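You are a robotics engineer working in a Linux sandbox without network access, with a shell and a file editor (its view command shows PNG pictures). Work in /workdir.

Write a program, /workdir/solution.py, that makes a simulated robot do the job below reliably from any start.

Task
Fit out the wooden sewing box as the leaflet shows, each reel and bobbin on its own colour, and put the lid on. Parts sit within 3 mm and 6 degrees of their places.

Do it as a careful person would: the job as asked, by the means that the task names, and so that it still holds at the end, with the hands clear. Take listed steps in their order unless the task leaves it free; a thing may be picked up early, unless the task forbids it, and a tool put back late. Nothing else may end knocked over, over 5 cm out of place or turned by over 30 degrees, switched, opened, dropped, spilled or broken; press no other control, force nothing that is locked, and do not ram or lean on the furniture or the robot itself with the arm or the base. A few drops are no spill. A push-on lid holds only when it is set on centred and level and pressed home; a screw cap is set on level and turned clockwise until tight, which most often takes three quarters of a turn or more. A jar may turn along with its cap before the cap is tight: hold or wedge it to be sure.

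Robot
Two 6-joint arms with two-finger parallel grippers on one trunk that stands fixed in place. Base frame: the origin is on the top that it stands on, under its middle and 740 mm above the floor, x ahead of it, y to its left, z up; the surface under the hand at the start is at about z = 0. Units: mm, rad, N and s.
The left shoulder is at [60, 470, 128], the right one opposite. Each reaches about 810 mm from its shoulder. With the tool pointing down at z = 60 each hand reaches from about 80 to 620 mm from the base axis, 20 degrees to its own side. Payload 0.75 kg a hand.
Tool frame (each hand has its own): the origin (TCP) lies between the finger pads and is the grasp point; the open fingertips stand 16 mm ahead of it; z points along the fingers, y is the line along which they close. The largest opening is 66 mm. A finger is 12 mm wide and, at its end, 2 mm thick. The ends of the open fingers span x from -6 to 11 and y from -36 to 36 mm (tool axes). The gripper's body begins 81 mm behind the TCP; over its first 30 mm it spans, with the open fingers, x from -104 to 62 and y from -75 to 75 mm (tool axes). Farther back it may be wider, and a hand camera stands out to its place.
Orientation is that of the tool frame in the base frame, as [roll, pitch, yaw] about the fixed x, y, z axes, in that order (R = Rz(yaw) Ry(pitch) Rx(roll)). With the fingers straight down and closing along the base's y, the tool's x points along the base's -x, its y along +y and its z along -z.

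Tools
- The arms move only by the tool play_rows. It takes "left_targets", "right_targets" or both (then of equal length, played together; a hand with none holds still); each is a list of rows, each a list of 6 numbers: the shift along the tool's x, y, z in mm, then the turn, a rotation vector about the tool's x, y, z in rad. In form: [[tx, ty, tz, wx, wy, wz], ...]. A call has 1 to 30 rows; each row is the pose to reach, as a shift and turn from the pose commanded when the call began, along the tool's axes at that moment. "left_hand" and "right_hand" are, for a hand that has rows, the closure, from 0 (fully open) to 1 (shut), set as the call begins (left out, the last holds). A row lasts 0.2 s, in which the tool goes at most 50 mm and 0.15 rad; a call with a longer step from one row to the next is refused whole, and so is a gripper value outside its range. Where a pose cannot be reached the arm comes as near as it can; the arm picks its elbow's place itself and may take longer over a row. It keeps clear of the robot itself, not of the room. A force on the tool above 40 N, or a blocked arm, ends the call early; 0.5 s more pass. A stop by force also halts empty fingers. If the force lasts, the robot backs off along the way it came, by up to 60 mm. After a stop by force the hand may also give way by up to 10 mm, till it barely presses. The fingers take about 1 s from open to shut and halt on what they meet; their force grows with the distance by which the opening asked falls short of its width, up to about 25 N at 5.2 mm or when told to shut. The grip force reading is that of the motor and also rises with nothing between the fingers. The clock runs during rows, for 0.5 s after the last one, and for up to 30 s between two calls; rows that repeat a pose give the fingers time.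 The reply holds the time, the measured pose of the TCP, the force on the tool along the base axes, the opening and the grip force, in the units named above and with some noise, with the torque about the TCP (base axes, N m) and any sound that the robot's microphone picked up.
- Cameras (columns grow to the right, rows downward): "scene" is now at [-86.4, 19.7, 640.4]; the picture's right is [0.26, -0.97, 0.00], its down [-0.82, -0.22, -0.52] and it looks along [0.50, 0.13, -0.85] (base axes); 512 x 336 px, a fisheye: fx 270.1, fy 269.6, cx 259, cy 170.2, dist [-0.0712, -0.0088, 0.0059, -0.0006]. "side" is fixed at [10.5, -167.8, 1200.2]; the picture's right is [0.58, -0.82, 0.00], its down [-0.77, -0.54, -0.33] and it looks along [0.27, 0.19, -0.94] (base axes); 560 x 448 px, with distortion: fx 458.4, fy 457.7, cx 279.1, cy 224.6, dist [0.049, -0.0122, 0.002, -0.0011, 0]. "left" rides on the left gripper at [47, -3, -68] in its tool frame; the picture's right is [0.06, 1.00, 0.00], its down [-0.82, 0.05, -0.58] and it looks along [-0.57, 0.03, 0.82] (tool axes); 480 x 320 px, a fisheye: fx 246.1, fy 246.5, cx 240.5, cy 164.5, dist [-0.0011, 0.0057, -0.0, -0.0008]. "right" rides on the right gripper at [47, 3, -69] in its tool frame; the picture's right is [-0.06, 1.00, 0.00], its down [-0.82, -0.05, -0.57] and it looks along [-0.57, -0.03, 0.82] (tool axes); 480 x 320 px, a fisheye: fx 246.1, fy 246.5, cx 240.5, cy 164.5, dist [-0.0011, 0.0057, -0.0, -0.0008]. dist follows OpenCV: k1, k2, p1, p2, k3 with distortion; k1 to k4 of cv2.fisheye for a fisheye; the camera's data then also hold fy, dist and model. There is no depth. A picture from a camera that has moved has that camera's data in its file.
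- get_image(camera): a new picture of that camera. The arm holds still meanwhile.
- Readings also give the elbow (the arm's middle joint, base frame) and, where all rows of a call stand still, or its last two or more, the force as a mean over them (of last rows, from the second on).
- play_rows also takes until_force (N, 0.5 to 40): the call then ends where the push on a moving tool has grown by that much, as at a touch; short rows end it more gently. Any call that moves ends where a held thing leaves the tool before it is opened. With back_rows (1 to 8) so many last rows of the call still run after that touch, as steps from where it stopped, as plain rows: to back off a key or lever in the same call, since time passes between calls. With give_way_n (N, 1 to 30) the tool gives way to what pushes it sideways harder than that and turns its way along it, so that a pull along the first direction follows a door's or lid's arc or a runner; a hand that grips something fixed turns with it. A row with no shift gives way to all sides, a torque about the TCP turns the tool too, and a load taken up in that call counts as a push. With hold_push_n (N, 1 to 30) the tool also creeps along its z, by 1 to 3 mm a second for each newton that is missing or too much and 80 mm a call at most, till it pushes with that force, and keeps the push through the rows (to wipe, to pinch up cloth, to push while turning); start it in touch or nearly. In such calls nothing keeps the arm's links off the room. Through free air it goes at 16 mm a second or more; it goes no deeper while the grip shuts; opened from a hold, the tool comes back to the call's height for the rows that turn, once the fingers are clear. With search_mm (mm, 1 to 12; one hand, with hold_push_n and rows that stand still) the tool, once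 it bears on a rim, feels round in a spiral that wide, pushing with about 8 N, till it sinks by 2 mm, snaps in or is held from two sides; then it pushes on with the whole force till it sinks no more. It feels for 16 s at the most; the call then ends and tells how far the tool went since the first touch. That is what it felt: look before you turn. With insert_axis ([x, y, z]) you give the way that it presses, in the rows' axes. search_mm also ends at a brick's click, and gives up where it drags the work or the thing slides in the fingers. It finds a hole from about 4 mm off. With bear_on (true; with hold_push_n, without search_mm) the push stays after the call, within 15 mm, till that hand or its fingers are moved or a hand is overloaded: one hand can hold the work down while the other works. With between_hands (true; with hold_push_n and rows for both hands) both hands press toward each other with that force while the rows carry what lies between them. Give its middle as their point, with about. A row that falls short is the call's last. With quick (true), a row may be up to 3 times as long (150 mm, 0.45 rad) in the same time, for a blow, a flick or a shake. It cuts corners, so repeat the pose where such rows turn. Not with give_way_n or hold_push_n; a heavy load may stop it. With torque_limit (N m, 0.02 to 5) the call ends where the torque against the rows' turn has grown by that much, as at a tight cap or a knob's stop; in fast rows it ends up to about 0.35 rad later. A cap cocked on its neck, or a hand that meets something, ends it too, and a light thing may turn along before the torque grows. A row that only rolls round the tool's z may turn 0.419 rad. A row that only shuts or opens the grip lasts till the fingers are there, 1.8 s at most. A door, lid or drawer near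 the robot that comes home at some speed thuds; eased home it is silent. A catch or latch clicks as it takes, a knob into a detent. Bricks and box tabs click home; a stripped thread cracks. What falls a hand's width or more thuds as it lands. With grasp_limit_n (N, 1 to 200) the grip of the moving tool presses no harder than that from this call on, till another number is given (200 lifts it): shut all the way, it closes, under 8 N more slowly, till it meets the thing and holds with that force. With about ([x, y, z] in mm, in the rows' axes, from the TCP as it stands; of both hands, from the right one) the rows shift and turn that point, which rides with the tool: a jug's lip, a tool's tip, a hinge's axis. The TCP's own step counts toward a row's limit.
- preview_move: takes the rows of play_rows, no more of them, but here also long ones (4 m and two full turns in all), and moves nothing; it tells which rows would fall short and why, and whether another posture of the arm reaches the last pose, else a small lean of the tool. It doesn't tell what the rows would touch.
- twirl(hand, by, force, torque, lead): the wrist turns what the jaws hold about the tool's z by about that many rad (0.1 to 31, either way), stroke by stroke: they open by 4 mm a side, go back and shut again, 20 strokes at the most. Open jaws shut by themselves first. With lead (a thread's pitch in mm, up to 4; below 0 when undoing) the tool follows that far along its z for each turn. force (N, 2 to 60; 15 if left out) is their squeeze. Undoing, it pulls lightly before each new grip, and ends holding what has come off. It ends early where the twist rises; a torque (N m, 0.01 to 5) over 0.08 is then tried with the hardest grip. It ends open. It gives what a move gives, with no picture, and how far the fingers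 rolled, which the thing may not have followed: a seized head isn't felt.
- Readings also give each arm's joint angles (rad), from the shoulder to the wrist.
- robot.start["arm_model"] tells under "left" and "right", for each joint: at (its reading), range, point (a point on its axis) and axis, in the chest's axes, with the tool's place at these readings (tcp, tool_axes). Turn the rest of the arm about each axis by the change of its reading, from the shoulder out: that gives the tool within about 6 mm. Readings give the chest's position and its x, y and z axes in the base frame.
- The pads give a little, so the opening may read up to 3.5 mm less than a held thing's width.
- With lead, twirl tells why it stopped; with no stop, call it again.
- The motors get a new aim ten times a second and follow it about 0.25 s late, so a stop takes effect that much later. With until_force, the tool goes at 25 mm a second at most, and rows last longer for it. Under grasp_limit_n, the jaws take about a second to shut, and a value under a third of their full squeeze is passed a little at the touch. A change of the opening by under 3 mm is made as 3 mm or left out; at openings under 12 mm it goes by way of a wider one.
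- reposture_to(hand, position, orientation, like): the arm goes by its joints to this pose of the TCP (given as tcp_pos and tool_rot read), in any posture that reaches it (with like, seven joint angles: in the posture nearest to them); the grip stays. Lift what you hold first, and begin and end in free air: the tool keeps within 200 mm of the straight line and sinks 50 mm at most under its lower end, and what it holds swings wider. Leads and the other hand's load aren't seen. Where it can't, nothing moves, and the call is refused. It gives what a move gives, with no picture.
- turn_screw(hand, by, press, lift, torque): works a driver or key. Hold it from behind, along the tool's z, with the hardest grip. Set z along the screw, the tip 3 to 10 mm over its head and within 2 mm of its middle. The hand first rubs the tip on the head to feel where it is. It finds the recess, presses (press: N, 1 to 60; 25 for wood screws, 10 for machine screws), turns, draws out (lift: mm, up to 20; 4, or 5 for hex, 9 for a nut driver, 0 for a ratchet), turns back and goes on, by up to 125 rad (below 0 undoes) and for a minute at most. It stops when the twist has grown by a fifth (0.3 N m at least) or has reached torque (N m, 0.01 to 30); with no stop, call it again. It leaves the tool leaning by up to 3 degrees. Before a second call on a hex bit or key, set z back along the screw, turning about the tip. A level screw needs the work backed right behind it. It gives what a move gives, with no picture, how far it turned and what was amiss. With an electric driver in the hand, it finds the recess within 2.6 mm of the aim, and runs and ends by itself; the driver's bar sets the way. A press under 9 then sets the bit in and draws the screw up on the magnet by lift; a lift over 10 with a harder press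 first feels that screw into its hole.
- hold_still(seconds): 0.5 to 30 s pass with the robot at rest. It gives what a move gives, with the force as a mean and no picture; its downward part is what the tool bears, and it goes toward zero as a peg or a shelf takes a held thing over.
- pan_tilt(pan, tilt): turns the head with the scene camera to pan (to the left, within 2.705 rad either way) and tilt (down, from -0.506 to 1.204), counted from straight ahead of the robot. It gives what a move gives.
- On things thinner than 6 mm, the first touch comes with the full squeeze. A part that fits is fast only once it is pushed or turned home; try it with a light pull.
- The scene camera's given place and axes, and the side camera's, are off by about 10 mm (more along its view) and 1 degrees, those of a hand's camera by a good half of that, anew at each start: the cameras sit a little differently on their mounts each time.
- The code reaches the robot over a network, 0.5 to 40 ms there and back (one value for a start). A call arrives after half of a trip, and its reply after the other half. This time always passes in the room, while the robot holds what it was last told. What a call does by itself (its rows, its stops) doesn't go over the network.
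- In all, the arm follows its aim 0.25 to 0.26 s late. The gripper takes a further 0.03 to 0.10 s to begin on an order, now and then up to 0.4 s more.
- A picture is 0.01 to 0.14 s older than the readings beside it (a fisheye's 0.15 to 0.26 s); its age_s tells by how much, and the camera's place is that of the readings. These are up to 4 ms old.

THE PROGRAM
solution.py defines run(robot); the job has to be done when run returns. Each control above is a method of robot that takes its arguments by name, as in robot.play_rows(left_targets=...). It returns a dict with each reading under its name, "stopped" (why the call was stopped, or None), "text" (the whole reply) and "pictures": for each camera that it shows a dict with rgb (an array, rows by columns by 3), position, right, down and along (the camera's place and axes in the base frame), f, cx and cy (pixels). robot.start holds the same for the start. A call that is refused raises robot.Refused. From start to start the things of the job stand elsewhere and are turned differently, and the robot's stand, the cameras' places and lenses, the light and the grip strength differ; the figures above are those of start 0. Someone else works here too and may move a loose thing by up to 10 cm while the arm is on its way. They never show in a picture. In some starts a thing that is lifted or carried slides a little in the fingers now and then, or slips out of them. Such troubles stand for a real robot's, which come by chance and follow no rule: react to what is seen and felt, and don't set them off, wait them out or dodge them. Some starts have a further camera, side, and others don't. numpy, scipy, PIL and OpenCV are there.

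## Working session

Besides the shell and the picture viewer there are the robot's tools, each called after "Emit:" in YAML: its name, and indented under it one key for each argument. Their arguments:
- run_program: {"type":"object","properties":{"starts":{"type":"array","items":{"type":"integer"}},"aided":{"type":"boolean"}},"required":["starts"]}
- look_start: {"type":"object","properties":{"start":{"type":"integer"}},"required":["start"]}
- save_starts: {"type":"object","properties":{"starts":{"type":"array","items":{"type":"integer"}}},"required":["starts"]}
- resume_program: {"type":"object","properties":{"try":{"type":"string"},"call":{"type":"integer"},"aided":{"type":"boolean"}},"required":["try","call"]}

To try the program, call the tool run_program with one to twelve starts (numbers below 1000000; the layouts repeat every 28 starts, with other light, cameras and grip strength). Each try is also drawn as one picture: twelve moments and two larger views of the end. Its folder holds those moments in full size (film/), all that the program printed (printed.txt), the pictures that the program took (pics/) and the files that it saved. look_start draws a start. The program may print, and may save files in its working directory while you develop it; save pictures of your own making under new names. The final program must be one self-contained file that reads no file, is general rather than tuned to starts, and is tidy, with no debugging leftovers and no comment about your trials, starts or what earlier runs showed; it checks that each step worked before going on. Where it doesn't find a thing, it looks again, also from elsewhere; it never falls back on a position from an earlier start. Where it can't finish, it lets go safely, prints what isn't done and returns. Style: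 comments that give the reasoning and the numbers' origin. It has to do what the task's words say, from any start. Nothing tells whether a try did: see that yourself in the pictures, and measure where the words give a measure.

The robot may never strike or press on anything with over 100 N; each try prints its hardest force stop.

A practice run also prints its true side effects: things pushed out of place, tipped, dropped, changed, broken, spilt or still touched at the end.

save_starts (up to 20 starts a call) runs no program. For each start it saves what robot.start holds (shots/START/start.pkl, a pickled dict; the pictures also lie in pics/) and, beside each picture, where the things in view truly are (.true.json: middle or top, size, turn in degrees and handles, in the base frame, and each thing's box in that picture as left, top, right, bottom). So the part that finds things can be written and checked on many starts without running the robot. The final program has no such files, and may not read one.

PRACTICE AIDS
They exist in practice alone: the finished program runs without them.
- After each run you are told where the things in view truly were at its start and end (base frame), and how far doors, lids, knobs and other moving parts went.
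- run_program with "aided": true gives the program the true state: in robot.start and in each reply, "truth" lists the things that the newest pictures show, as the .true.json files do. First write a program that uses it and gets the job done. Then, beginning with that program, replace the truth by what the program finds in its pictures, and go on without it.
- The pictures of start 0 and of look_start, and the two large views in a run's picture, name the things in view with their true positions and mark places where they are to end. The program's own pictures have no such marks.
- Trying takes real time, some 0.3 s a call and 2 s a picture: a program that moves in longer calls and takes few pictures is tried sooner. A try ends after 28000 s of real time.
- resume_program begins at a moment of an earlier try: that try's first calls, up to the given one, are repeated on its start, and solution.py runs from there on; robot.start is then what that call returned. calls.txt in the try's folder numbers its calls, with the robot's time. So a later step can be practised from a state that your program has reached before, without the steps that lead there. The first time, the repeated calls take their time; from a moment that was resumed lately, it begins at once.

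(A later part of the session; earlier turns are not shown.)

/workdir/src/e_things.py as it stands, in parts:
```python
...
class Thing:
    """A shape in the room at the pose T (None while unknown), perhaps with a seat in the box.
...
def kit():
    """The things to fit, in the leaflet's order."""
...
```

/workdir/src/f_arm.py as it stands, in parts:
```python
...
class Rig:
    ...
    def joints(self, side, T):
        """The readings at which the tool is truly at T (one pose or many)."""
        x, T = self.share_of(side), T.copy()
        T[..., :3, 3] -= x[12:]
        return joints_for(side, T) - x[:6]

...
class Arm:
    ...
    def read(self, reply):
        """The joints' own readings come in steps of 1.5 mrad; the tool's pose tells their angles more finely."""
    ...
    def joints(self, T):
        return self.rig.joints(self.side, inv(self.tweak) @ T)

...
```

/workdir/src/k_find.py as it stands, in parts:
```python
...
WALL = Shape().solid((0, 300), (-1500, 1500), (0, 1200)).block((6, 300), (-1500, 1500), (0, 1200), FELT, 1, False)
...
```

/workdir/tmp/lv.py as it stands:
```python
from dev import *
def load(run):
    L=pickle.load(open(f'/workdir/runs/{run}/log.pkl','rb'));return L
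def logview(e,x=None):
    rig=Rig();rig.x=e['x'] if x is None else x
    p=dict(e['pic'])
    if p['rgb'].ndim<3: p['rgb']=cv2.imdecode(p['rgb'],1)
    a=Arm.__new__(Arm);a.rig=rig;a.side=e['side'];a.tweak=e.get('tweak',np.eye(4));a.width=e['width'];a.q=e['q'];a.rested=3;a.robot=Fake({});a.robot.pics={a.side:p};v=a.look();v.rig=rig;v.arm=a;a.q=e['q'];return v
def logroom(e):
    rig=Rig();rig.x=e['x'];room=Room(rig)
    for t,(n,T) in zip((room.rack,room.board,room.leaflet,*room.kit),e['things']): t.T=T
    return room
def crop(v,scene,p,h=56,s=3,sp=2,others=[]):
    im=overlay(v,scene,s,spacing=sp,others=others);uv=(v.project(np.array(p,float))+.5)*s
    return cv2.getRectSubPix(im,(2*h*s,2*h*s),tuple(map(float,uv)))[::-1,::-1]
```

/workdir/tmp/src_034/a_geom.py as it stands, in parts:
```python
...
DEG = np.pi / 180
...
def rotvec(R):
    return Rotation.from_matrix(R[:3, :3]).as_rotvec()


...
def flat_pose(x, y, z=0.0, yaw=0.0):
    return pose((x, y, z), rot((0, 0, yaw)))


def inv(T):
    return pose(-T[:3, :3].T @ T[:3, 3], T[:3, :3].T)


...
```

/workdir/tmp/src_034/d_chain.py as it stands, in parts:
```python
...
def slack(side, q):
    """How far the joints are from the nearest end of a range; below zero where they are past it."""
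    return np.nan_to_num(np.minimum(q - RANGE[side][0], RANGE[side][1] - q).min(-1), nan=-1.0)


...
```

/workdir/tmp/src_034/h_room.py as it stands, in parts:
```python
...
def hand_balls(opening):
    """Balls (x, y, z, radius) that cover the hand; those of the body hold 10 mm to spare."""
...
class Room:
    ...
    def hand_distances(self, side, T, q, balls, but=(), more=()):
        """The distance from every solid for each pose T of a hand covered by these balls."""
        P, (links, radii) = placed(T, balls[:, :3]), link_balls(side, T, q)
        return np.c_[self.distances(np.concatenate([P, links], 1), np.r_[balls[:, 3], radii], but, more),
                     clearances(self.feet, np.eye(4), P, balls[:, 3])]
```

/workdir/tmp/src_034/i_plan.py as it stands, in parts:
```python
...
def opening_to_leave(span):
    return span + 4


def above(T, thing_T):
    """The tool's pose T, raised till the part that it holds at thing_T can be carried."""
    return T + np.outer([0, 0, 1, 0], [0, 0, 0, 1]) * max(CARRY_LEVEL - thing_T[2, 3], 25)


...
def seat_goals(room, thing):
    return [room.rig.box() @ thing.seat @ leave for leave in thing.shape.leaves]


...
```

View /workdir/tmp/o.png

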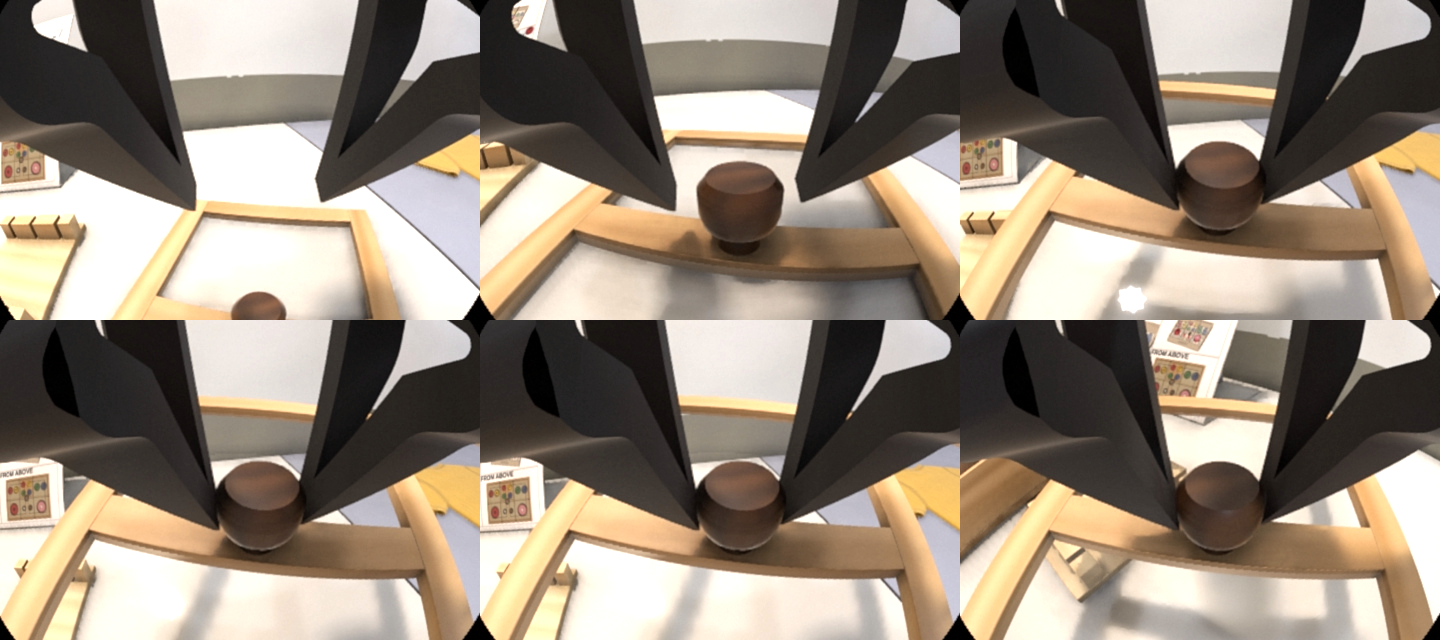

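View /workdir/runs/036_start98/film.png

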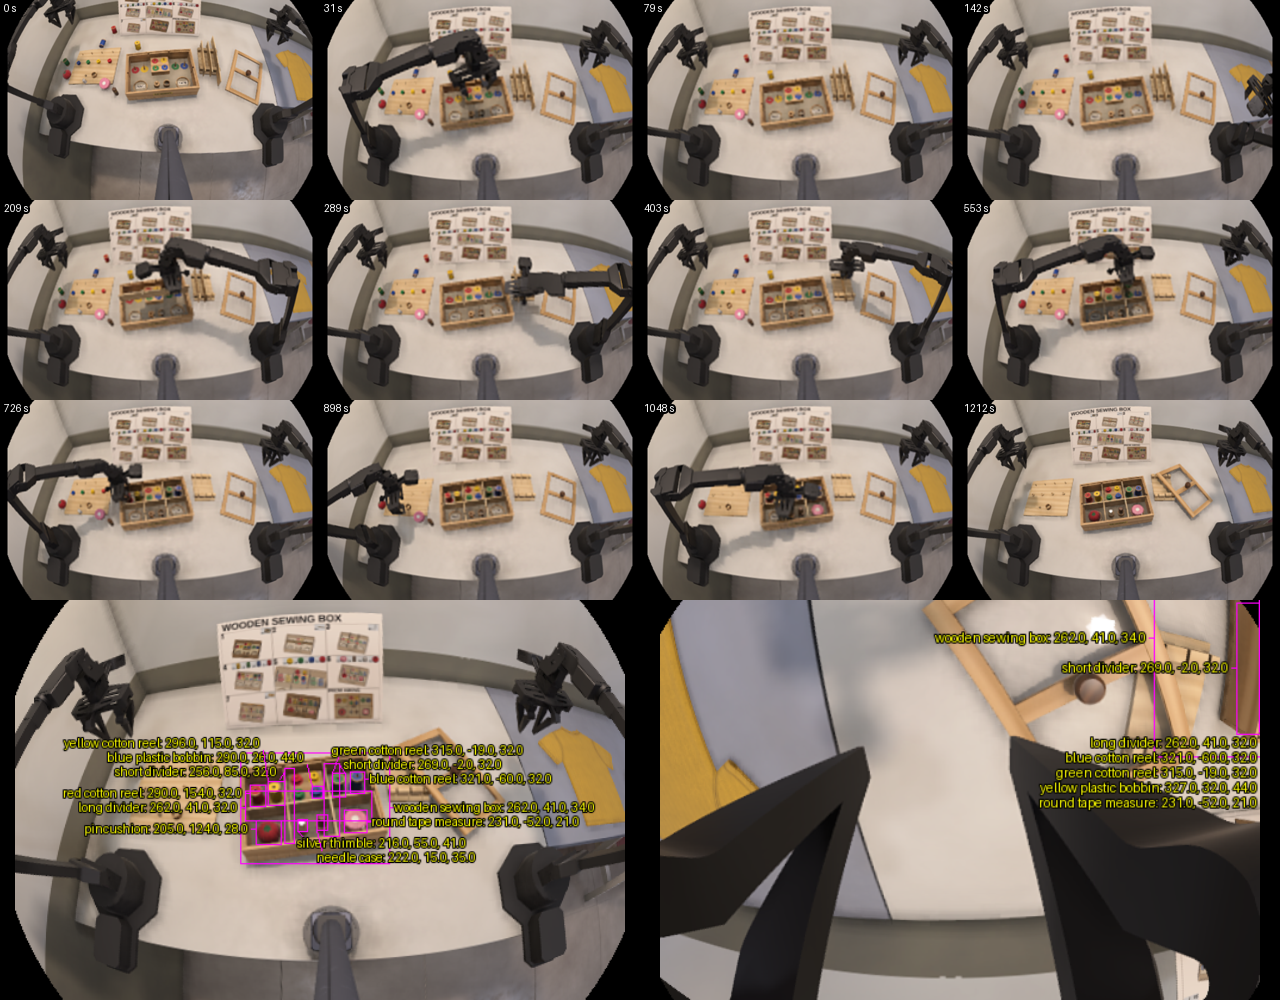

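```bash
cd /workdir; cat > tmp/t14.py <<'E'
exec(open('tmp/lv.py').read())
for r,i,k in (('036_start98',204,-1),('036_start99',65,2),('036_start4',49,1)):
  L=load(r)['log']
  for j in (i-1,i):
    e=L[j];room=logroom(e)
    for t,s in zip(room.kit,e['seated']): t.seated=s
    for kk,T in e['walls'].items(): room.walls[kk]=Thing('wall',WALL);room.walls[kk].T=T
    th=room.kit[k];goal=seat_goals(room,th)[0];print(r,j,e['held'],e['side'],'hold',e['hold'][:3,3],rotvec(e['hold'])/DEG)
    for a in (0,np.pi):
        T=goal@flat_pose(0,0,0,a)@inv(e['hold']);q=room.rig.joints(e['side'],T);ql=room.rig.joints(e['side'],above(T,goal))
        d=room.hand_distances(e['side'],T[None],q[None],hand_balls(opening_to_leave(th.shape.width)),[th])
        print('  ',T[:3,3],T[:3,2],q,ql,slack(e['side'],q),slack(e['side'],ql),d.min(),d.argmin())
E
./py tmp/t14.py; grep " load " runs/036_start98/notes.txt | awk '$5!=$6' | cut -c1-100
```

```text
036_start98 203 lid right hold [16.35  0.02 30.74] [-167.7   -22.01   48.3 ]
   [260.49  37.2   96.82] [-0.21  0.49 -0.85] [ 1.03  0.48  1.42  0.58  0.93 -1.24] [ 1.03  0.46  1.38  0.55  0.99 -1.2 ] 0.28600979926084613 0.28600979926084613 27.416690826416016 43
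   [258.53  41.82  96.82] [ 0.21 -0.49 -0.85] [1.32  nan  nan  nan  nan  nan] [1.32  nan  nan  nan  nan  nan] -1.0 -1.0 -50.0 0
036_start98 204 lid right hold [10.23  0.54 33.8 ] [-175.99  -19.79   26.13]
   [259.5   39.53  97.42] [-0.09  0.28 -0.96] [ 1.12  0.56  1.22  0.24  1.13 -0.92] [ 1.12  0.54  1.16  0.24  1.2  -0.91] 0.19799324752968706 0.19799324752968706 27.660011291503906 43
   [259.51  39.49  97.42] [ 0.09 -0.28 -0.96] [1.26  nan  nan  nan  nan  nan] [1.26  nan  nan  nan  nan  nan] -1.0 -1.0 -50.0 0
036_start99 64 short divider right hold [ 5.57 -0.11 51.7 ] [   0.36 -148.03   -0.11]
   [317.69  -4.51  57.1 ] [ 0.53  0.02 -0.85] [ 1.25  0.57  1.42 -0.62  1.05  1.56] [ 1.25  0.49  1.31 -0.56  1.2   1.45] 0.07340054288682141 0.07340054288682141 5.789070129394531 6
   [362.96  -3.06  57.1 ] [-0.53 -0.02 -0.85] [0.85  nan  nan  nan  nan  nan] [0.85  nan  nan  nan  nan  nan] -1.0 -1.0 -50.0 0
036_start99 65 short divider right hold [ 1.87 -1.48 47.83] [   0.2  -141.34   -0.09]
   [311.86  -3.3   48.81] [ 0.62  0.02 -0.78] [ 1.3   0.58  1.48 -0.78  1.02  1.73] [ 1.3   0.49  1.39 -0.71  1.16  1.59] 0.023621905385501574 0.023621905385501574 -4.465688705444336 6
   [368.76  -4.23  48.81] [-0.62 -0.02 -0.78] [0.82  nan  nan  nan  nan  nan] [0.82  nan  nan  nan  nan  nan] -1.0 -1.0 -50.0 0
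036_start4 48 short divider left hold [22.97 -0.36 45.03] [-179.52   -0.08    0.25]
   [256.86  89.98  55.39] [-0.   -0.01 -1.  ] [-1.09  0.34  1.69 -0.01  1.08  2.13] [-1.09  0.26  1.57 -0.01  1.29  2.13] 0.23054817247998804 0.23054817247998804 9.452170372009277 43
   [302.36  85.85  55.39] [ 0.    0.01 -1.  ] [-1.01  0.43  1.56  0.    1.14 -0.94] [-1.01  0.36  1.43  0.    1.34 -0.94] 0.3091117134279533 0.3091117134279533 0.8313538432121277 12
036_start4 49 short divider left hold [23.91  0.09 45.81] [175.55   0.97 -30.75]
   [272.68  86.88  61.49] [-0.34  0.06 -0.94] [-0.95  0.53  1.41 -0.25  1.44  2.31] [-0.95  0.46  1.28 -0.25  1.63  2.27] 0.365905862123593 0.365905862123593 -1.8312772512435913 43
   [286.74  88.83  61.49] [ 0.34 -0.06 -0.94] [-1.16  0.28  1.81  0.37  0.87 -1.31] [-1.16  0.19  1.69  0.32  1.06 -1.23] 0.1571719681540149 0.1571719681540149 -1.8312772512435913 43
 31 load 30 0.37 0.37 [-0.2 -0.2 -0.1  0.4  0.2  0.1] w 3.00
 32 load 29 0.48 0.48 [-0.  -0.1 -0.  -0.   0.  -0. ] w 3.00
 35 load 211 0.73 0.73 [ 0.6  0.1  0.2 -0.1  0.4 -0. ] w 3.00
 37 load 230 0.67 0.67 [ 0.1 -0.2  0.8  0.   0.5  0.1] w 3.00
 39 load 242 0.69 0.69 [ 0.   0.1 -1.3  0.  -0.5 -0. ] w 3.00
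 41 load 231 0.64 0.64 [ 0.3 -0.1  1.3  0.   0.6  0. ] w 3.00
 43 load 230 0.71 0.71 [-0.1  0.1 -1.3 -0.  -0.5  0. ] w 3.00
 45 load 234 0.69 0.69 [-0.2 -0.  -0.1  0.  -0.2 -0. ] w 3.00
 47 load 151 0.68 0.68 [-0.2 -0.   0.5 -0.  -0.  -0.1] w 3.00
 51 load 25 0.76 0.76 [-0.  -0.1 -0.1  0.3 -0.  -0.2] w 3.00
 52 load 30 0.83 0.83 [ 0.   0.1  0.  -0.1  0.  -0. ] w 3.00
 55 load 33 0.79 0.79 [-0.1  0.1 -0.1  0.3 -0.1  0.1] w 3.00
 56 load 44 0.50 0.80 [-0.2  0.1 -1.6  0.2  1.8  0.2] w 3.00
 59 load 202 0.71 0.71 [-3.4 -0.1  3.1 -0.4 -1.3 -0.3] w 3.00
 61 load 204 0.66 0.66 [-0.  -0.  -0.   0.  -0.1  0. ] w 3.00
 63 load 205 0.72 0.72 [-0.  -0.   0.2 -0.1  0.1 -0.1] w 3.00
 65 load 179 0.74 0.74 [-0.1  0.  -0.1  0.2 -0.   0.1] w 3.10
 67 load 136 0.75 0.75 [ 0.3  0.1 -0.2 -0.1  0.1  0. ] w 3.10
 72 load 24 0.17 0.17 [ 0.1 -0.1  0.1  0.3  0.1 -0.3] w 3.00
 73 load 27 0.15 0.15 [ 0.   0.   0.1  0.3 -0.  -0.1] w 3.00
 76 load 176 0.66 0.66 [-0.4  0.   0.6  0.2 -0.2 -0.1] w 3.00
 78 load 180 0.54 0.54 [-0.2 -0.1  0.2  0.1 -0.3 -0.1] w 3.00
 80 load 186 0.63 0.63 [ 0.   0.2 -0.8 -0.   0.3  0.1] w 3.00
 82 load 178 0.64 0.64 [-0.4  0.   0.4 -0.1 -0.  -0.1] w 3.00
 84 load 178 0.64 0.64 [ 0.7 -0.  -0.2 -0.  -0.   0.1] w 3.00
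 86 load 183 0.62 0.62 [-0.3  0.1 -0.  -0.1  0.2 -0.1] w 3.00
 88 load 119 0.70 0.70 [ 0.2  0.  -0.3  0.1 -0.3  0. ] w 3.00
 94 load 216 0.71 0.71 [ 0.4  0.4 -0.9 -0.4  1.2  0. ] w 27.20
 95 load 200 0.52 0.81 [-3.2 -0.4  0.7  0.5 -3.7  0. ] w 27.20
 96 load 208 0.74 0.74 [-0.1 -0.1  0.1  0.1 -0.1  0. ] w 27.20
100 load 248 0.65 0.65 [-0.7  0.   0.2  0.1 -0.4 -0. ] w 26.90
101 load 216 0.59 0.59 [-0.1  0.1 -0.  -0.1 -0.2  0. ] w 26.90
102 load 236 0.60 0.60 [-0.   0.   0.  -0.  -0.1  0. ] w 26.90
109 load 181 0.48 0.48 [-0.5 -0.   0.  -0.2 -1.6  0.1] w 26.80
110 load 187 0.40 0.40 [-0.   0.   0.1 -0.  -0.1  0. ] w 26.80
117 load 247 0.69 0.69 [ 0.2  0.3 -0.7 -0.1 -0.4  0. ] w 27.00
118 load 206 0.73 0.73 [ 0.  -0.1 -0.   0.1 -0.1 -0. ] w 27.00
119 load 237 0.74 0.74 [ 0.2 -0.  -0.1  0.1  0.1 -0. ] w 27.00
123 load 251 0.64 0.64 [-0.5 -0.2  0.5  0.3 -0.4 -0. ] w 27.00
124 load 224 0.71 0.71 [-0.2  0.1  0.  -0.1 -0.1  0. ] w 27.00
125 load 227 0.61 0.61 [ 0.   0.1 -0.2 -0.1  0.1  0. ] w 27.00
129 load 63 0.73 0.73 [-0.4 -0.1  0.6  0.1  0.1 -0. ] w 19.60
130 load 49 0.22 0.22 [-0.  -0.1 -0.2  0.   0.  -0. ] w 19.60
131 load 46 0.13 0.13 [ 0.1 -0.   0.  -0.  -0.   0. ] w 19.60
138 load 62 0.69 0.69 [-0.3 -0.   0.2 -0.  -0.4 -0. ] w 19.40
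139 load 50 0.50 0.50 [ 0.1  0.   0.  -0.  -0.  -0. ] w 19.40
140 load 44 0.68 0.68 [0.  0.1 0.  0.  0.  0. ] w 19.40
144 load 61 0.57 0.57 [-0.6 -0.   0.5  0.2 -0.1  0. ] w 19.40
145 load 50 0.74 0.74 [ 0.1 -0.1 -0.1  0.  -0.  -0. ] w 19.40
146 load 44 0.59 0.59 [-0.  -0.  -0.1  0.  -0.  -0. ] w 19.40
150 load 63 0.76 0.76 [-0.3 -0.   0.1  0.2  0.  -0. ] w 19.60
151 load 51 0.53 0.53 [ 0.   0.  -0.2  0.   0.  -0. ] w 19.60
152 load 46 0.39 0.39 [-0.2  0.  -0.1  0.   0.   0. ] w 19.60
159 load 204 0.80 0.80 [ 0.6  0.1  0.  -0.2 -0.1  0. ] w 47.40
160 load 192 0.82 0.82 [ 0.1  0.   0.1  0.   0.  -0. ] w 47.40
164 load 186 0.81 0.81 [ 0.   0.1  0.2  0.  -0.1 -0. ] w 47.30
165 load 172 0.63 0.63 [ 0.3  0.1 -0.5 -0.2 -0.1  0. ] w 47.30
166 load 181 0.61 0.61 [-0.1  0.  -0.3 -0.  -0.1  0. ] w 47.30
171 load 103 0.53 0.53 [-0.6 -0.   0.6  0.3 -0.3 -0. ] w 16.70
172 load 99 0.52 0.52 [-0.1  0.1 -0.1  0.1  0.3 -0. ] w 16.70
173 load 96 0.58 0.58 [-0.2  0.2 -0.4 -0.   0.3  0. ] w 16.70
180 load 47 0.96 0.96 [-0.6  0.1  0.7 -0.1 -0.6  0. ] w 17.30
181 load 48 0.67 0.67 [-0.1 -0.2 -0.2 -0.1  0.   0. ] w 17.30
182 load 47 0.89 0.89 [ 0.1 -0.1 -0.2 -0.1  0.2  0. ] w 17.30
190 load 146 0.58 0.58 [-0.5 -0.1 -0.   0.1 -0.5 -0. ] w 46.70
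191 load 147 0.56 0.56 [ 0.1 -0.   0.   0.  -0.  -0. ] w 46.80
195 load 154 0.62 0.62 [-0.6 -0.   0.3 -0.  -1.1  0. ] w 46.90
196 load 154 0.45 0.45 [ 0.  -0.1 -0.  -0.1 -0.   0. ] w 46.90
197 load 154 0.32 0.32 [ 0.4  0.1  0.3  0.1  0.  -0. ] w 46.90
204 load 292 0.09 0.88 [ -6.1   0.5   3.1  -1.7 -15.3  -1.7] w 27.10
205 load 277 0.83 0.83 [-0.7  0.1  0.2 -0.1 -1.6 -0.2] w 27.10
206 load 275 0.84 0.84 [-0.8  0.1  0.2 -0.1 -1.9 -0.2] w 27.10
207 load 275 0.84 0.84 [-0.8  0.1  0.2 -0.1 -1.9 -0.2] w 27.10
208 load 277 0.84 0.84 [-0.8  0.1  0.2 -0.1 -1.9 -0.2] w 27.10
209 load 275 0.84 0.84 [-0.6  0.1  0.3 -0.1 -1.8 -0.2] w 27.10
```

```bash
cd /workdir; ls; wc -l src/*.py; cat src/l_job.py
```

```text
__pycache__
build
common.py
dev.py
devhead.py
devtail.py
exp1.py
exp2.py
exp3.py
exp4.py
exp40.py
exp5.py
exp6.py
exp7.py
exp8.py
exp_d1.py
exp_d2.py
exp_inject.py
exp_x.py
explib.py
explib2.py
final.py
head.txt
mkfinal
pics
py
runs
shots
solution.py
src
start0
tmp
   148 src/a_geom.py
   171 src/b_shape.py
   149 src/c_fit.py
    60 src/d_chain.py
   200 src/e_things.py
   280 src/f_arm.py
    41 src/g_box.py
   181 src/g_match.py
   109 src/h_room.py
   230 src/i_plan.py
   237 src/j_worker.py
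   467 src/k_find.py
   462 src/l_job.py
  2735 total
# ----------------------------------------------------------------------------------------------
# The job
# ----------------------------------------------------------------------------------------------
def rise_of(part, T):
    """The height of a part's underside at T; of a divider or the lid, that of its highest corner."""
    return T[2, 3] + (0 if part.round else np.abs(T[2, :2]) @ part.solids[0][3:5])


class Job(Finder):
    def approach(self, arm, thing, plan):
        """Bring the open hand over a thing and look again. Returns whether the plan still suits."""
        part, start = thing.shape, squared(thing.shape, thing.T)
        target, opening = start @ plan.take, opening_to_take(self.room, plan.span)
        try:
            self.rise(arm)
            self.travel(arm, shifted(target, way_in(target) * (above(target, start) - target)[2, 3]), **arm.opened(opening))
            if not arm.reaches(target):
                raise Trouble("the hand would come too near to the robot")
        except Trouble as trouble:
            note("refused", trouble)
            self.room.refused.append((arm.side, target))
            return False
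        view = self.look(arm)
        arm.plan, thing.T = plan, start
        if arm.mate.held:
            return bool(self.refit(thing, [view], 7))
        self.notice(view, [thing] if part.round else ())
        # The rack's turn may have been settled only now, which swaps a divider's ends.
        if norm(gap(thing.T, start)[3:]) > 0.3:
            return False
        if not self.refit(thing, [view], 7):
            thing.lose()
            self.notice(view)
            return False
        before, now = (pose_costs(self.room, arm.side, T @ plan.take, thing, T, opening, lenient=True) for T in (start, thing.T))
        suits = np.isfinite(now) and now < before + 6
        if not suits and norm(gap(thing.T, start)[:3]) < 3:
            self.room.refused.append((arm.side, target))
        return suits

    def grasp(self, arm, thing):
        """Go down round the thing, shut the fingers, and check that they hold it."""
        plan, target = arm.plan, thing.T @ arm.plan.take
        try:
            arm.come_down(shifted(target, 6 * way_in(target)), way_in(target))
        except Trouble:
            self.room.refused.append((arm.side, target))
            raise
        if self.refit(thing, [self.look(arm)], 2) is False:
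            if not arm.mate.held:
                thing.lose()
            raise Trouble("the " + thing.name + " has been moved")
        # For the 4 mm edges of a lying divider, the fingertips have to bear on what it lies on.
        target = raised(thing.T @ plan.take, -3 if thing.shape.flat and plan.span > 10 else 0)
        arm.creep(np.eye(4), target, 1.2)
        arm.grip(0)
        note("grasp", gap(arm.tool, target)[:3], arm.width)
        if not arm.holds():
            self.let_go(arm, opening_to_take(self.room, plan.span))
            thing.score = 0.0
            raise Trouble("the fingers missed the " + thing.name)
        # The pads centre the thing. From here on its axes are those in which it will be left.
        hold = inv(arm.tool) @ thing.T
        hold[1, 3] -= (hold @ plan.take)[1, 3]
        arm.held, thing.handled, thing.taken_at = thing, True, thing.T
        arm.hold = arm.first_hold = hold @ plan.take @ inv(plan.leave)

    def choose(self, thing):
        """The best next move for a thing, of those whose poses the robot allows; a tight one if there is no other."""
        room = self.room
        for room.gap, room.daring in ((15, 0), (7, 0), (7, 3)):
            for _ in range(25):
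                plan = next_move(room, thing)
                if plan is None:
                    break
                poses = squared(thing.shape, thing.T) @ plan.take, plan.goal @ plan.leave
                refused = [(plan.side, T) for T in poses if not self.arms[plan.side].reaches(T, False)]
                if not refused:
                    return plan
                note("preview refused", plan.cost)
                room.refused += refused
        room.refused.clear()
        thing.score = 0.0
        raise Trouble("no hand can get at the " + thing.name)

    def fell_in(self, thing):
        """Whether a thing that slipped from the fingers has dropped into its seat."""
        if thing.T is not None and norm(thing.middle - apply(self.rig.box() @ thing.seat, UP * thing.shape.height / 2)) < 4:
            thing.seated = True
            self.inspect(thing, [])
        return thing.seated

    def take(self, thing):
        """Find a thing and pick it up. Returns the arm that holds it, or None if that needs another go."""
        part = thing.shape
        for _ in range(3):
            if thing.T is None:
                self.seek(thing)
                if self.fell_in(thing):
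                    return None
            if thing.T is not None and part.round and (part.shiny or lean(thing.T) > 0.06 or thing.score < part.clear):
                self.study(thing)
            if thing.T is not None:
                break
        else:
            raise Trouble("the " + thing.name + " is not to be found")
        plan = self.choose(thing)
        note("==", thing.name, plan.side, plan.onto, plan.cost, thing.T[:3, 3], lean(thing.T))
        arm = self.arms[plan.side]
        self.park(arm.mate)
        if not self.approach(arm, thing, plan):
            return None
        self.grasp(arm, thing)
        self.lift(arm)
        return arm

    def lift(self, arm):
        """Lift what the hand has just taken. If the rack comes along with a divider, put it back and try again.

        Leant outward by over the slot's play of 2.5 degrees, a divider jams; leant inward, it sheds the rack."""
        rack, start, foot = self.room.rack, arm.tool, arm.held.T[:3, 3]
        racked = arm.held in dict(self.groups(rack)[0]) if rack.T is not None else False
        for inward in (2 * DEG, 4 * DEG, 6 * DEG):
            if racked:
                turn = rack.T[:3, 0] * inward * round(apply(inv(rack.T), foot)[1] / 32)
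                arm.line(pose(foot, rot(turn)) @ pose(-foot) @ start, 8)
            self.rise(arm, 3)
            view = self.measure_load(arm, fresh=True)[0]
            if not racked or inward > 5 * DEG or self.stands(rack, view):
                return
            arm.come_down(raised(start, 20))
            arm.creep(np.eye(4), start, 2)

    def let_go(self, arm, opening, seated=False):
        self.carry(arm)
        arm.grip(opening)
        if arm.held:
            arm.held.seated, arm.held = seated, None
        self.rise(arm, 3)

    def post_helper(self, arm):
        """Bring the other hand's camera to where it sees the held thing from the side, and the box with it."""
        helper, part, seat = arm.mate, arm.held.shape, self.rig.box() @ arm.held.seat
        toward, lens = bearing(helper.side, seat[:3, 3]), self.lens[helper.side]
        options = np.array(list(itertools.product(toward + np.arange(-6, 7) * 0.25, np.array([50, 60, 68]) * DEG,
                                                  (230, 270, 320), (70, 95, 120))))
        poses = np.array([camera_pose(np.r_[seat[:2, 3], z], *option) for *option, z in options])
        outline = outline_balls(part)[:, :3]
        P = np.vstack([apply(raised(seat, part.gate + 11), outline), apply(raised(seat, 15), outline)])
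        shown = np.array([lens.sees(lens.pixels(apply(inv(T @ self.rig.mount(helper.side)), P))).mean() for T in poses])
        azimuth, slant, distance, _ = options.T
        cost = 3 * np.cos(azimuth - heading(seat)) ** 2 + abs(azimuth - toward) / 2 + distance / 100 - 2 * slant - 8 * shown
        poses = poses[np.argsort(cost)]
        for _ in range(3):
            view = self.go_and_look(helper, poses)
            note("helper", view and view.box_fit and view.box_fit.share)
            if view is None or view.box_fit:
                break
            poses = poses[norm(poses[:, :3, 3] - helper.tool[:3, 3], axis=1) > 50]
        return helper if view and view.box_fit else None

    def respin(self, arm, goals, onto):
        """Choose among goals for the held thing as it now sits in the fingers, and a turn about its axis.

        Returns the goal's index; the thing's axes are turned to suit."""
        thing, part = arm.held, arm.held.shape
        spins = np.array([flat_pose(0, 0, 0, a) for a in np.arange(0, 6.28, np.pi / 12 if part.round else np.pi)])
        cost = np.array([leave_costs(self.room, arm.side, goal @ spins @ inv(arm.hold), thing, goal, onto, arm.plan.span, True)
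                         for goal in goals])
        note("spin", cost[0, 0], cost.min(1))
        cost[:, 0] -= 3
        if not np.isfinite(cost.min()):
            raise Trouble("there is no room for the hand as it holds the " + thing.name)
        i, k = np.unravel_index(cost.argmin(), cost.shape)
        arm.hold, arm.first_hold = arm.hold @ inv(spins[k]), arm.first_hold @ inv(spins[k])
        return i

    def arrive(self, arm):
        """Carry the held thing to above its seat, and make sure that the box is still there.

        Returns the arm that watches, if any, and where the thing is to be let go."""
        thing = arm.held
        for attempt in range(3):
            self.rise(arm)
            self.park(arm.mate)
            goals = seat_goals(self.room, thing)
            choice = self.respin(arm, goals, "seat")
            self.travel(arm, above(goals[choice] @ inv(arm.hold), goals[choice]))
            view = self.measure_load(arm)[0]
            helper = None if thing.shape.round else self.post_helper(arm)
            fits = [v.box_fit for v in (self.measure_load(arm, helper) if helper else [view]) if v.box_fit]
            note("arrive", [(f.count, round(f.share, 2)) for f in fits])
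            if any(fit.share > (0.66 if thing.shape is not LID else 0.58) - 0.1 * attempt for fit in fits):
                return helper, thing.shape.leaves[choice]
            self.find_box_again()
        raise Trouble("the box is not where it should be")

    def height(self, arm):
        """How far the held thing is above its seat."""
        self.carry(arm)
        off = inv(self.rig.box() @ arm.held.seat) @ arm.held.T
        note("off", off[:3, 3], rotvec(off) / DEG, arm.force)
        return rise_of(arm.held.shape, off)

    def downhill(self, arm):
        """If a divider or the lid has tipped with one end on the box's rim: the way from that end to the other."""
        part, seat = arm.held.shape, self.rig.box() @ arm.held.seat
        off = inv(seat) @ arm.held.T
        ends = off[2, :2] * part.solids[0][3:5]
        return seat[:3, :2] @ (-np.sign(ends) * (np.abs(ends) > 1.5) * (seat[2, 3] + rise_of(part, off) > RIM - 2))

    def centre(self, arm, goal):
        """Steer the held thing, at the height that it has, to within 0.8 mm of a goal. Returns the miss."""
        for strides in range(9):
            miss = gap(goal, arm.tool @ arm.hold)
            if norm(miss[:2]) < 0.8 or strides == 8:
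                note("centre", strides, miss[:3])
                return norm(miss[:2])
            arm.creep(arm.hold, raised(goal, -miss[2]))

    def press_home(self, arm, helper, at):
        """Lower a divider that is in its slots, or the lid, till it bears on its seat. Returns whether it does."""
        height = self.height(arm)
        for sway in (0, 0.6, 1.2, 1.8):
            # Halfway down, the notches of two dividers meet: that takes short strides again.
            if height > 30 and not sway:
                arm.creep(arm.hold, at(27), 3)
            if height < 15 or arm.creep(arm.hold, at(min(height, 22) - 7), 1, sway):
                arm.creep(arm.hold, at(-3), 2.5 - sway, sway)
            self.measure_load(arm, helper)
            height = self.height(arm)
            # On its seat, the lid's highest corner measures up to 2.3 mm high; caught on the rim, 6 mm.
            if height < (3 if arm.held.shape is LID else 2):
                return True
            if height > arm.held.shape.free:
                break
            arm.line(at(height + 3) @ inv(arm.hold), 8, 1)
        return False

    def insert(self, arm):
        """Fit the held thing in its seat and let go."""
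        thing, part = arm.held, arm.held.shape
        helper, leave = self.arrive(arm)

        def at(height):
            return shifted(self.rig.box() @ thing.seat @ pose(UP * height, leave[:3, :3]), doubt)

        # What one picture tells least is how far off a small thing is: each attempt allows for another error.
        sight = unit(thing.middle - (arm.tool @ CAMERA[arm.side])[:3, 3]) * (1, 1, 0) * (part.round and part.width < 40)
        # A long thing tips in the fingers if one end is caught, so it is tried less far past its gate.
        end, bite, aside = leave[2, 3], 9 if part.round else 5, np.zeros(3)
        for attempt in range(6 if part.round else 10):
            doubt = sight * (0, 3, -3, 5.5, 0, -5.5)[attempt % 6] + aside
            if slack(arm.side, arm.joints(at(end) @ inv(arm.hold))) < -0.015:
                raise Trouble("the seat is out of reach as the hand holds the " + thing.name)
            arm.come_down(at(max(part.gate, end) + (8 if part.round else 11)) @ inv(arm.hold))
            self.measure_load(arm, helper)
            note("over", self.height(arm))
            arm.creep(arm.hold, at(max(part.gate - bite, end)), 1, min(0.4 * attempt, 1.0 if part.round else 1.5))
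            if not part.round:
                self.measure_load(arm, helper)
            if self.height(arm) > part.free:
                # It has under 1 mm of play, so the next attempt aims 0.5 mm away from an end that was caught.
                aside += 0 if part.round else 0.5 * self.downhill(arm)
                continue
            if part.flat:
                arm.creep(arm.hold, at(part.gate - 13), 2)
                self.measure_load(arm, helper)
                if self.height(arm) > part.free - 3:
                    continue
            if part.round and end < part.gate - bite:
                arm.creep(arm.hold, at(end), 3)
                if self.height(arm) > part.free - 2.5:
                    continue
            # Nothing guides a wide part as it falls the last few mm: off centre it lands on its ring.
            if part.width > 40 and self.centre(arm, at(end)) > 1.4 + 0.3 * attempt:
                continue
            if part.round or self.press_home(arm, helper, at):
                note("attempts", attempt + 1)
                return self.let_go(arm, opening_to_leave(part.width) + 10 * (part is LID), True)
        raise Trouble("the " + thing.name + " would not go in")

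    def set_down(self, arm, goal):
        """Stand or lay the held thing on the table; going 3 mm too low makes sure that it is down."""
        thing = arm.held
        if lean(goal) < 0.1:
            self.respin(arm, [goal], "table")
        self.travel(arm, above(goal @ inv(arm.hold), goal))
        self.measure_load(arm)
        if not arm.reaches(goal @ inv(arm.hold)):
            raise Trouble("the hand would come too near to the robot")
        arm.come_down(raised(goal, 12) @ inv(arm.hold))
        arm.creep(arm.hold, raised(goal, -3), 2)
        self.let_go(arm, arm.plan.span + 12)
        thing.T, thing.score = goal, 0.7
        self.notice(self.look(arm))

    def hand_over(self, giver, goal):
        """Pass the held thing to the other hand."""
        thing, taker = giver.held, giver.mate
        self.park(taker)
        self.travel(giver, goal @ inv(giver.hold))
        self.measure_load(giver)
        for _ in range(3):
            self.carry(giver)
            options = plans(self.room, thing, thing.T, seat_goals(self.room, thing), "seat", [taker.side], [self.figure(giver)])
            if options and self.approach(taker, thing, options[0]):
                break
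        else:
            raise Trouble("the other hand can't take the " + thing.name)
        self.grasp(taker, thing)
        giver.grip(opening_to_take(self.room, giver.plan.span))
        giver.held = None
        giver.line(giver.tool @ pose((0, 0, -50)), 20)
        self.park(giver)
        self.measure_load(taker, fresh=True)

    def deliver(self, arm):
        """Bring the held thing where the arm's plan wants it."""
        thing, plan = arm.held, arm.plan
        if plan.onto == "table":
            return self.set_down(arm, plan.goal)
        if plan.onto == "hand":
            self.hand_over(arm, plan.goal)
            return self.deliver(arm.mate)
        self.insert(arm)
        self.inspect(thing, [self.look(arm)])

    def sits(self, thing, views):
        """Whether these views together show a thing in its seat: True, False, or None if they leave it open."""
        part, seat = thing.shape, self.rig.box() @ thing.seat
        prior = information((3, 3, 1.5), 0.08 if part.round else 0.02)
        fit = max((self.fit(thing, views, raised(seat, dz), prior, (4, 3, 2)) for dz in (0, 4, 8)),
                  key=lambda f: f.share - 0.01 * (f.T[2, 3] - seat[2, 3]))
        exact = self.fit(thing, views, seat, information(0.3, 0.005), (3, 2))
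        off = inv(seat) @ fit.T
        aside = norm(apply(off, UP * part.height / 2)[:2])
        note("sits", thing.name, len(views), fit.count, fit.share, exact.share, aside, rise_of(part, off), lean(off) / DEG)
        # Just inside the task's 3 mm and 6 degrees. A thing that rests on anything is off by more.
        if fit.count > 20 and fit.share > 0.45 and aside < 2.8 and rise_of(part, off) < 2.5 and lean(off) < 5.5 * DEG:
            return True
        return False if fit.count > 60 and (fit.share > max(0.45, exact.share + 0.12) or exact.share < 0.2) else None

    def inspect(self, thing, first):
        """Make sure that a thing sits, with up to four views if the first don't show it. One that doesn't is loose again."""
        part, views, verdict = thing.shape, [], None
        more = self.close_views(apply(self.rig.box() @ thing.seat, UP * part.height), 200 + part.half_length / 2, 30)
        for count, view in enumerate(itertools.chain(first, more), 1):
            if view.box_seen is not None:
                views.append(view)
            for seen in views:
                seen.T = self.rig.box() @ inv(seen.box_seen)
            scene = self.room.scene([thing])
            views = [v for v in views if self.in_view(v, part, self.rig.box() @ thing.seat, scene + v.others) > 0.2]
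            # A wide part has play in its ring, and one view can't tell its height from its place.
            if count >= len(first) and len(views) > (part.width > 40):
                verdict = self.sits(thing, views)
            if verdict or len(views) > 3:
                break
        if verdict is False:
            thing.seated, thing.T, thing.score = False, self.rig.box() @ thing.seat, 0.0

    def put_aside(self, arm):
        """Change the arm's plan: the held thing goes onto the table, to be taken anew."""
        thing, plan = arm.held, arm.plan
        for place in free_spots(self.room, thing, [arm.side], 8):
            # A divider that is held by its edges can only be laid flat.
            rests = LYING_DIVIDER if thing.shape.flat and plan.span > 10 else [np.eye(4)]
            goals = [flat_pose(*place, 0, yaw) @ rest for yaw in np.arange(12) * np.pi / 6 for rest in rests]
            cost = pose_costs(self.room, arm.side, np.array(goals) @ inv(arm.hold), thing, goals[0], plan.span + 12)
            if np.isfinite(cost.min()):
                plan.goal, plan.onto = goals[cost.argmin()], "table"
                return

    def recover(self):
        """After trouble, lift the hands clear and see what they still hold."""
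        for arm in self.arms.values():
            try:
                arm.play([arm.aim])
                if arm.held and not arm.holds():
                    self.carry(arm)
                    arm.held.lose()
                    arm.held = None
                self.rise(arm)
                if arm.held:
                    self.measure_load(arm)
                    self.rise(arm)
            except FAULTS:
                continue

    def holder(self):
        return next((arm for arm in self.arms.values() if arm.held), None)

    def fit_in(self, thing):
        """Take a thing to its seat, by way of the table or the other hand if need be. Returns whether it sits."""
        troubles = 0
        for _ in range(20):
            if thing.seated or troubles > (7 if self.holder() else 4):
                break
            try:
                arm = self.holder() or self.take(thing)
                if arm:
                    self.deliver(arm)
            except FAULTS as trouble:
                note("TROUBLE", repr(trouble))
                print(trouble)
                troubles += 1
                self.recover()
                if self.holder() and (troubles > 3 or thing.shape.round and troubles % 2 == 0):
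                    self.put_aside(self.holder())
        if self.holder():
            raise Trouble("the " + thing.name + " can't be put down")
        return thing.seated

    def fit_all(self, things):
        """Fit these things in their order and look them over; what doesn't sit then gets a second go."""
        for _ in range(2):
            for thing in things:
                TAG[0] = thing.name
                if not self.fit_in(thing) and not thing.shape.round:
                    return False
            TAG[0] = "review"
            views = list(itertools.islice(self.close_views(apply(self.rig.box(), UP * 30), 250, 20), 2))
            for thing in [t for t in things if t.seated]:
                self.inspect(thing, views)
            if all(thing.seated for thing in things):
                return True
        return False

    def work(self):
        *parts, lid = self.room.kit
        self.get_ready()
        self.sweep(np.ones(len(TABLE_POINTS), np.float32), lambda: all(t.score > t.shape.clear for t in parts[3:]))
        for large in (self.room.board, lid, self.room.rack):
            self.examine(large)
        if self.fit_all(parts[:3]) and self.fit_all(parts):
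            self.fit_all([lid])

    def stand_down(self, arm):
        """Take a hand clear of the work. What it still holds is lowered till it bears on something, and left there."""
        if arm.held:
            self.carry(arm)
            lowest = apply(arm.held.T, outline_balls(arm.held.shape)[:, :3])[:, 2].min()
            with contextlib.suppress(Trouble):
                arm.creep(np.eye(4), raised(arm.tool, -lowest - 3), 4)
            self.let_go(arm, arm.plan.span + 12)
        self.park(arm)


def run(robot):
    job = Job(robot)
    try:
        job.work()
    except FAULTS as trouble:
        print(trouble)
    for arm in job.arms.values():
        try:
            job.stand_down(arm)
        except FAULTS as trouble:
            print(trouble)
    left = [thing.name for thing in job.room.kit if not thing.seated]
    print("Not done: " + ", ".join(left) if left else "The box is fitted out and its lid is on.")
```

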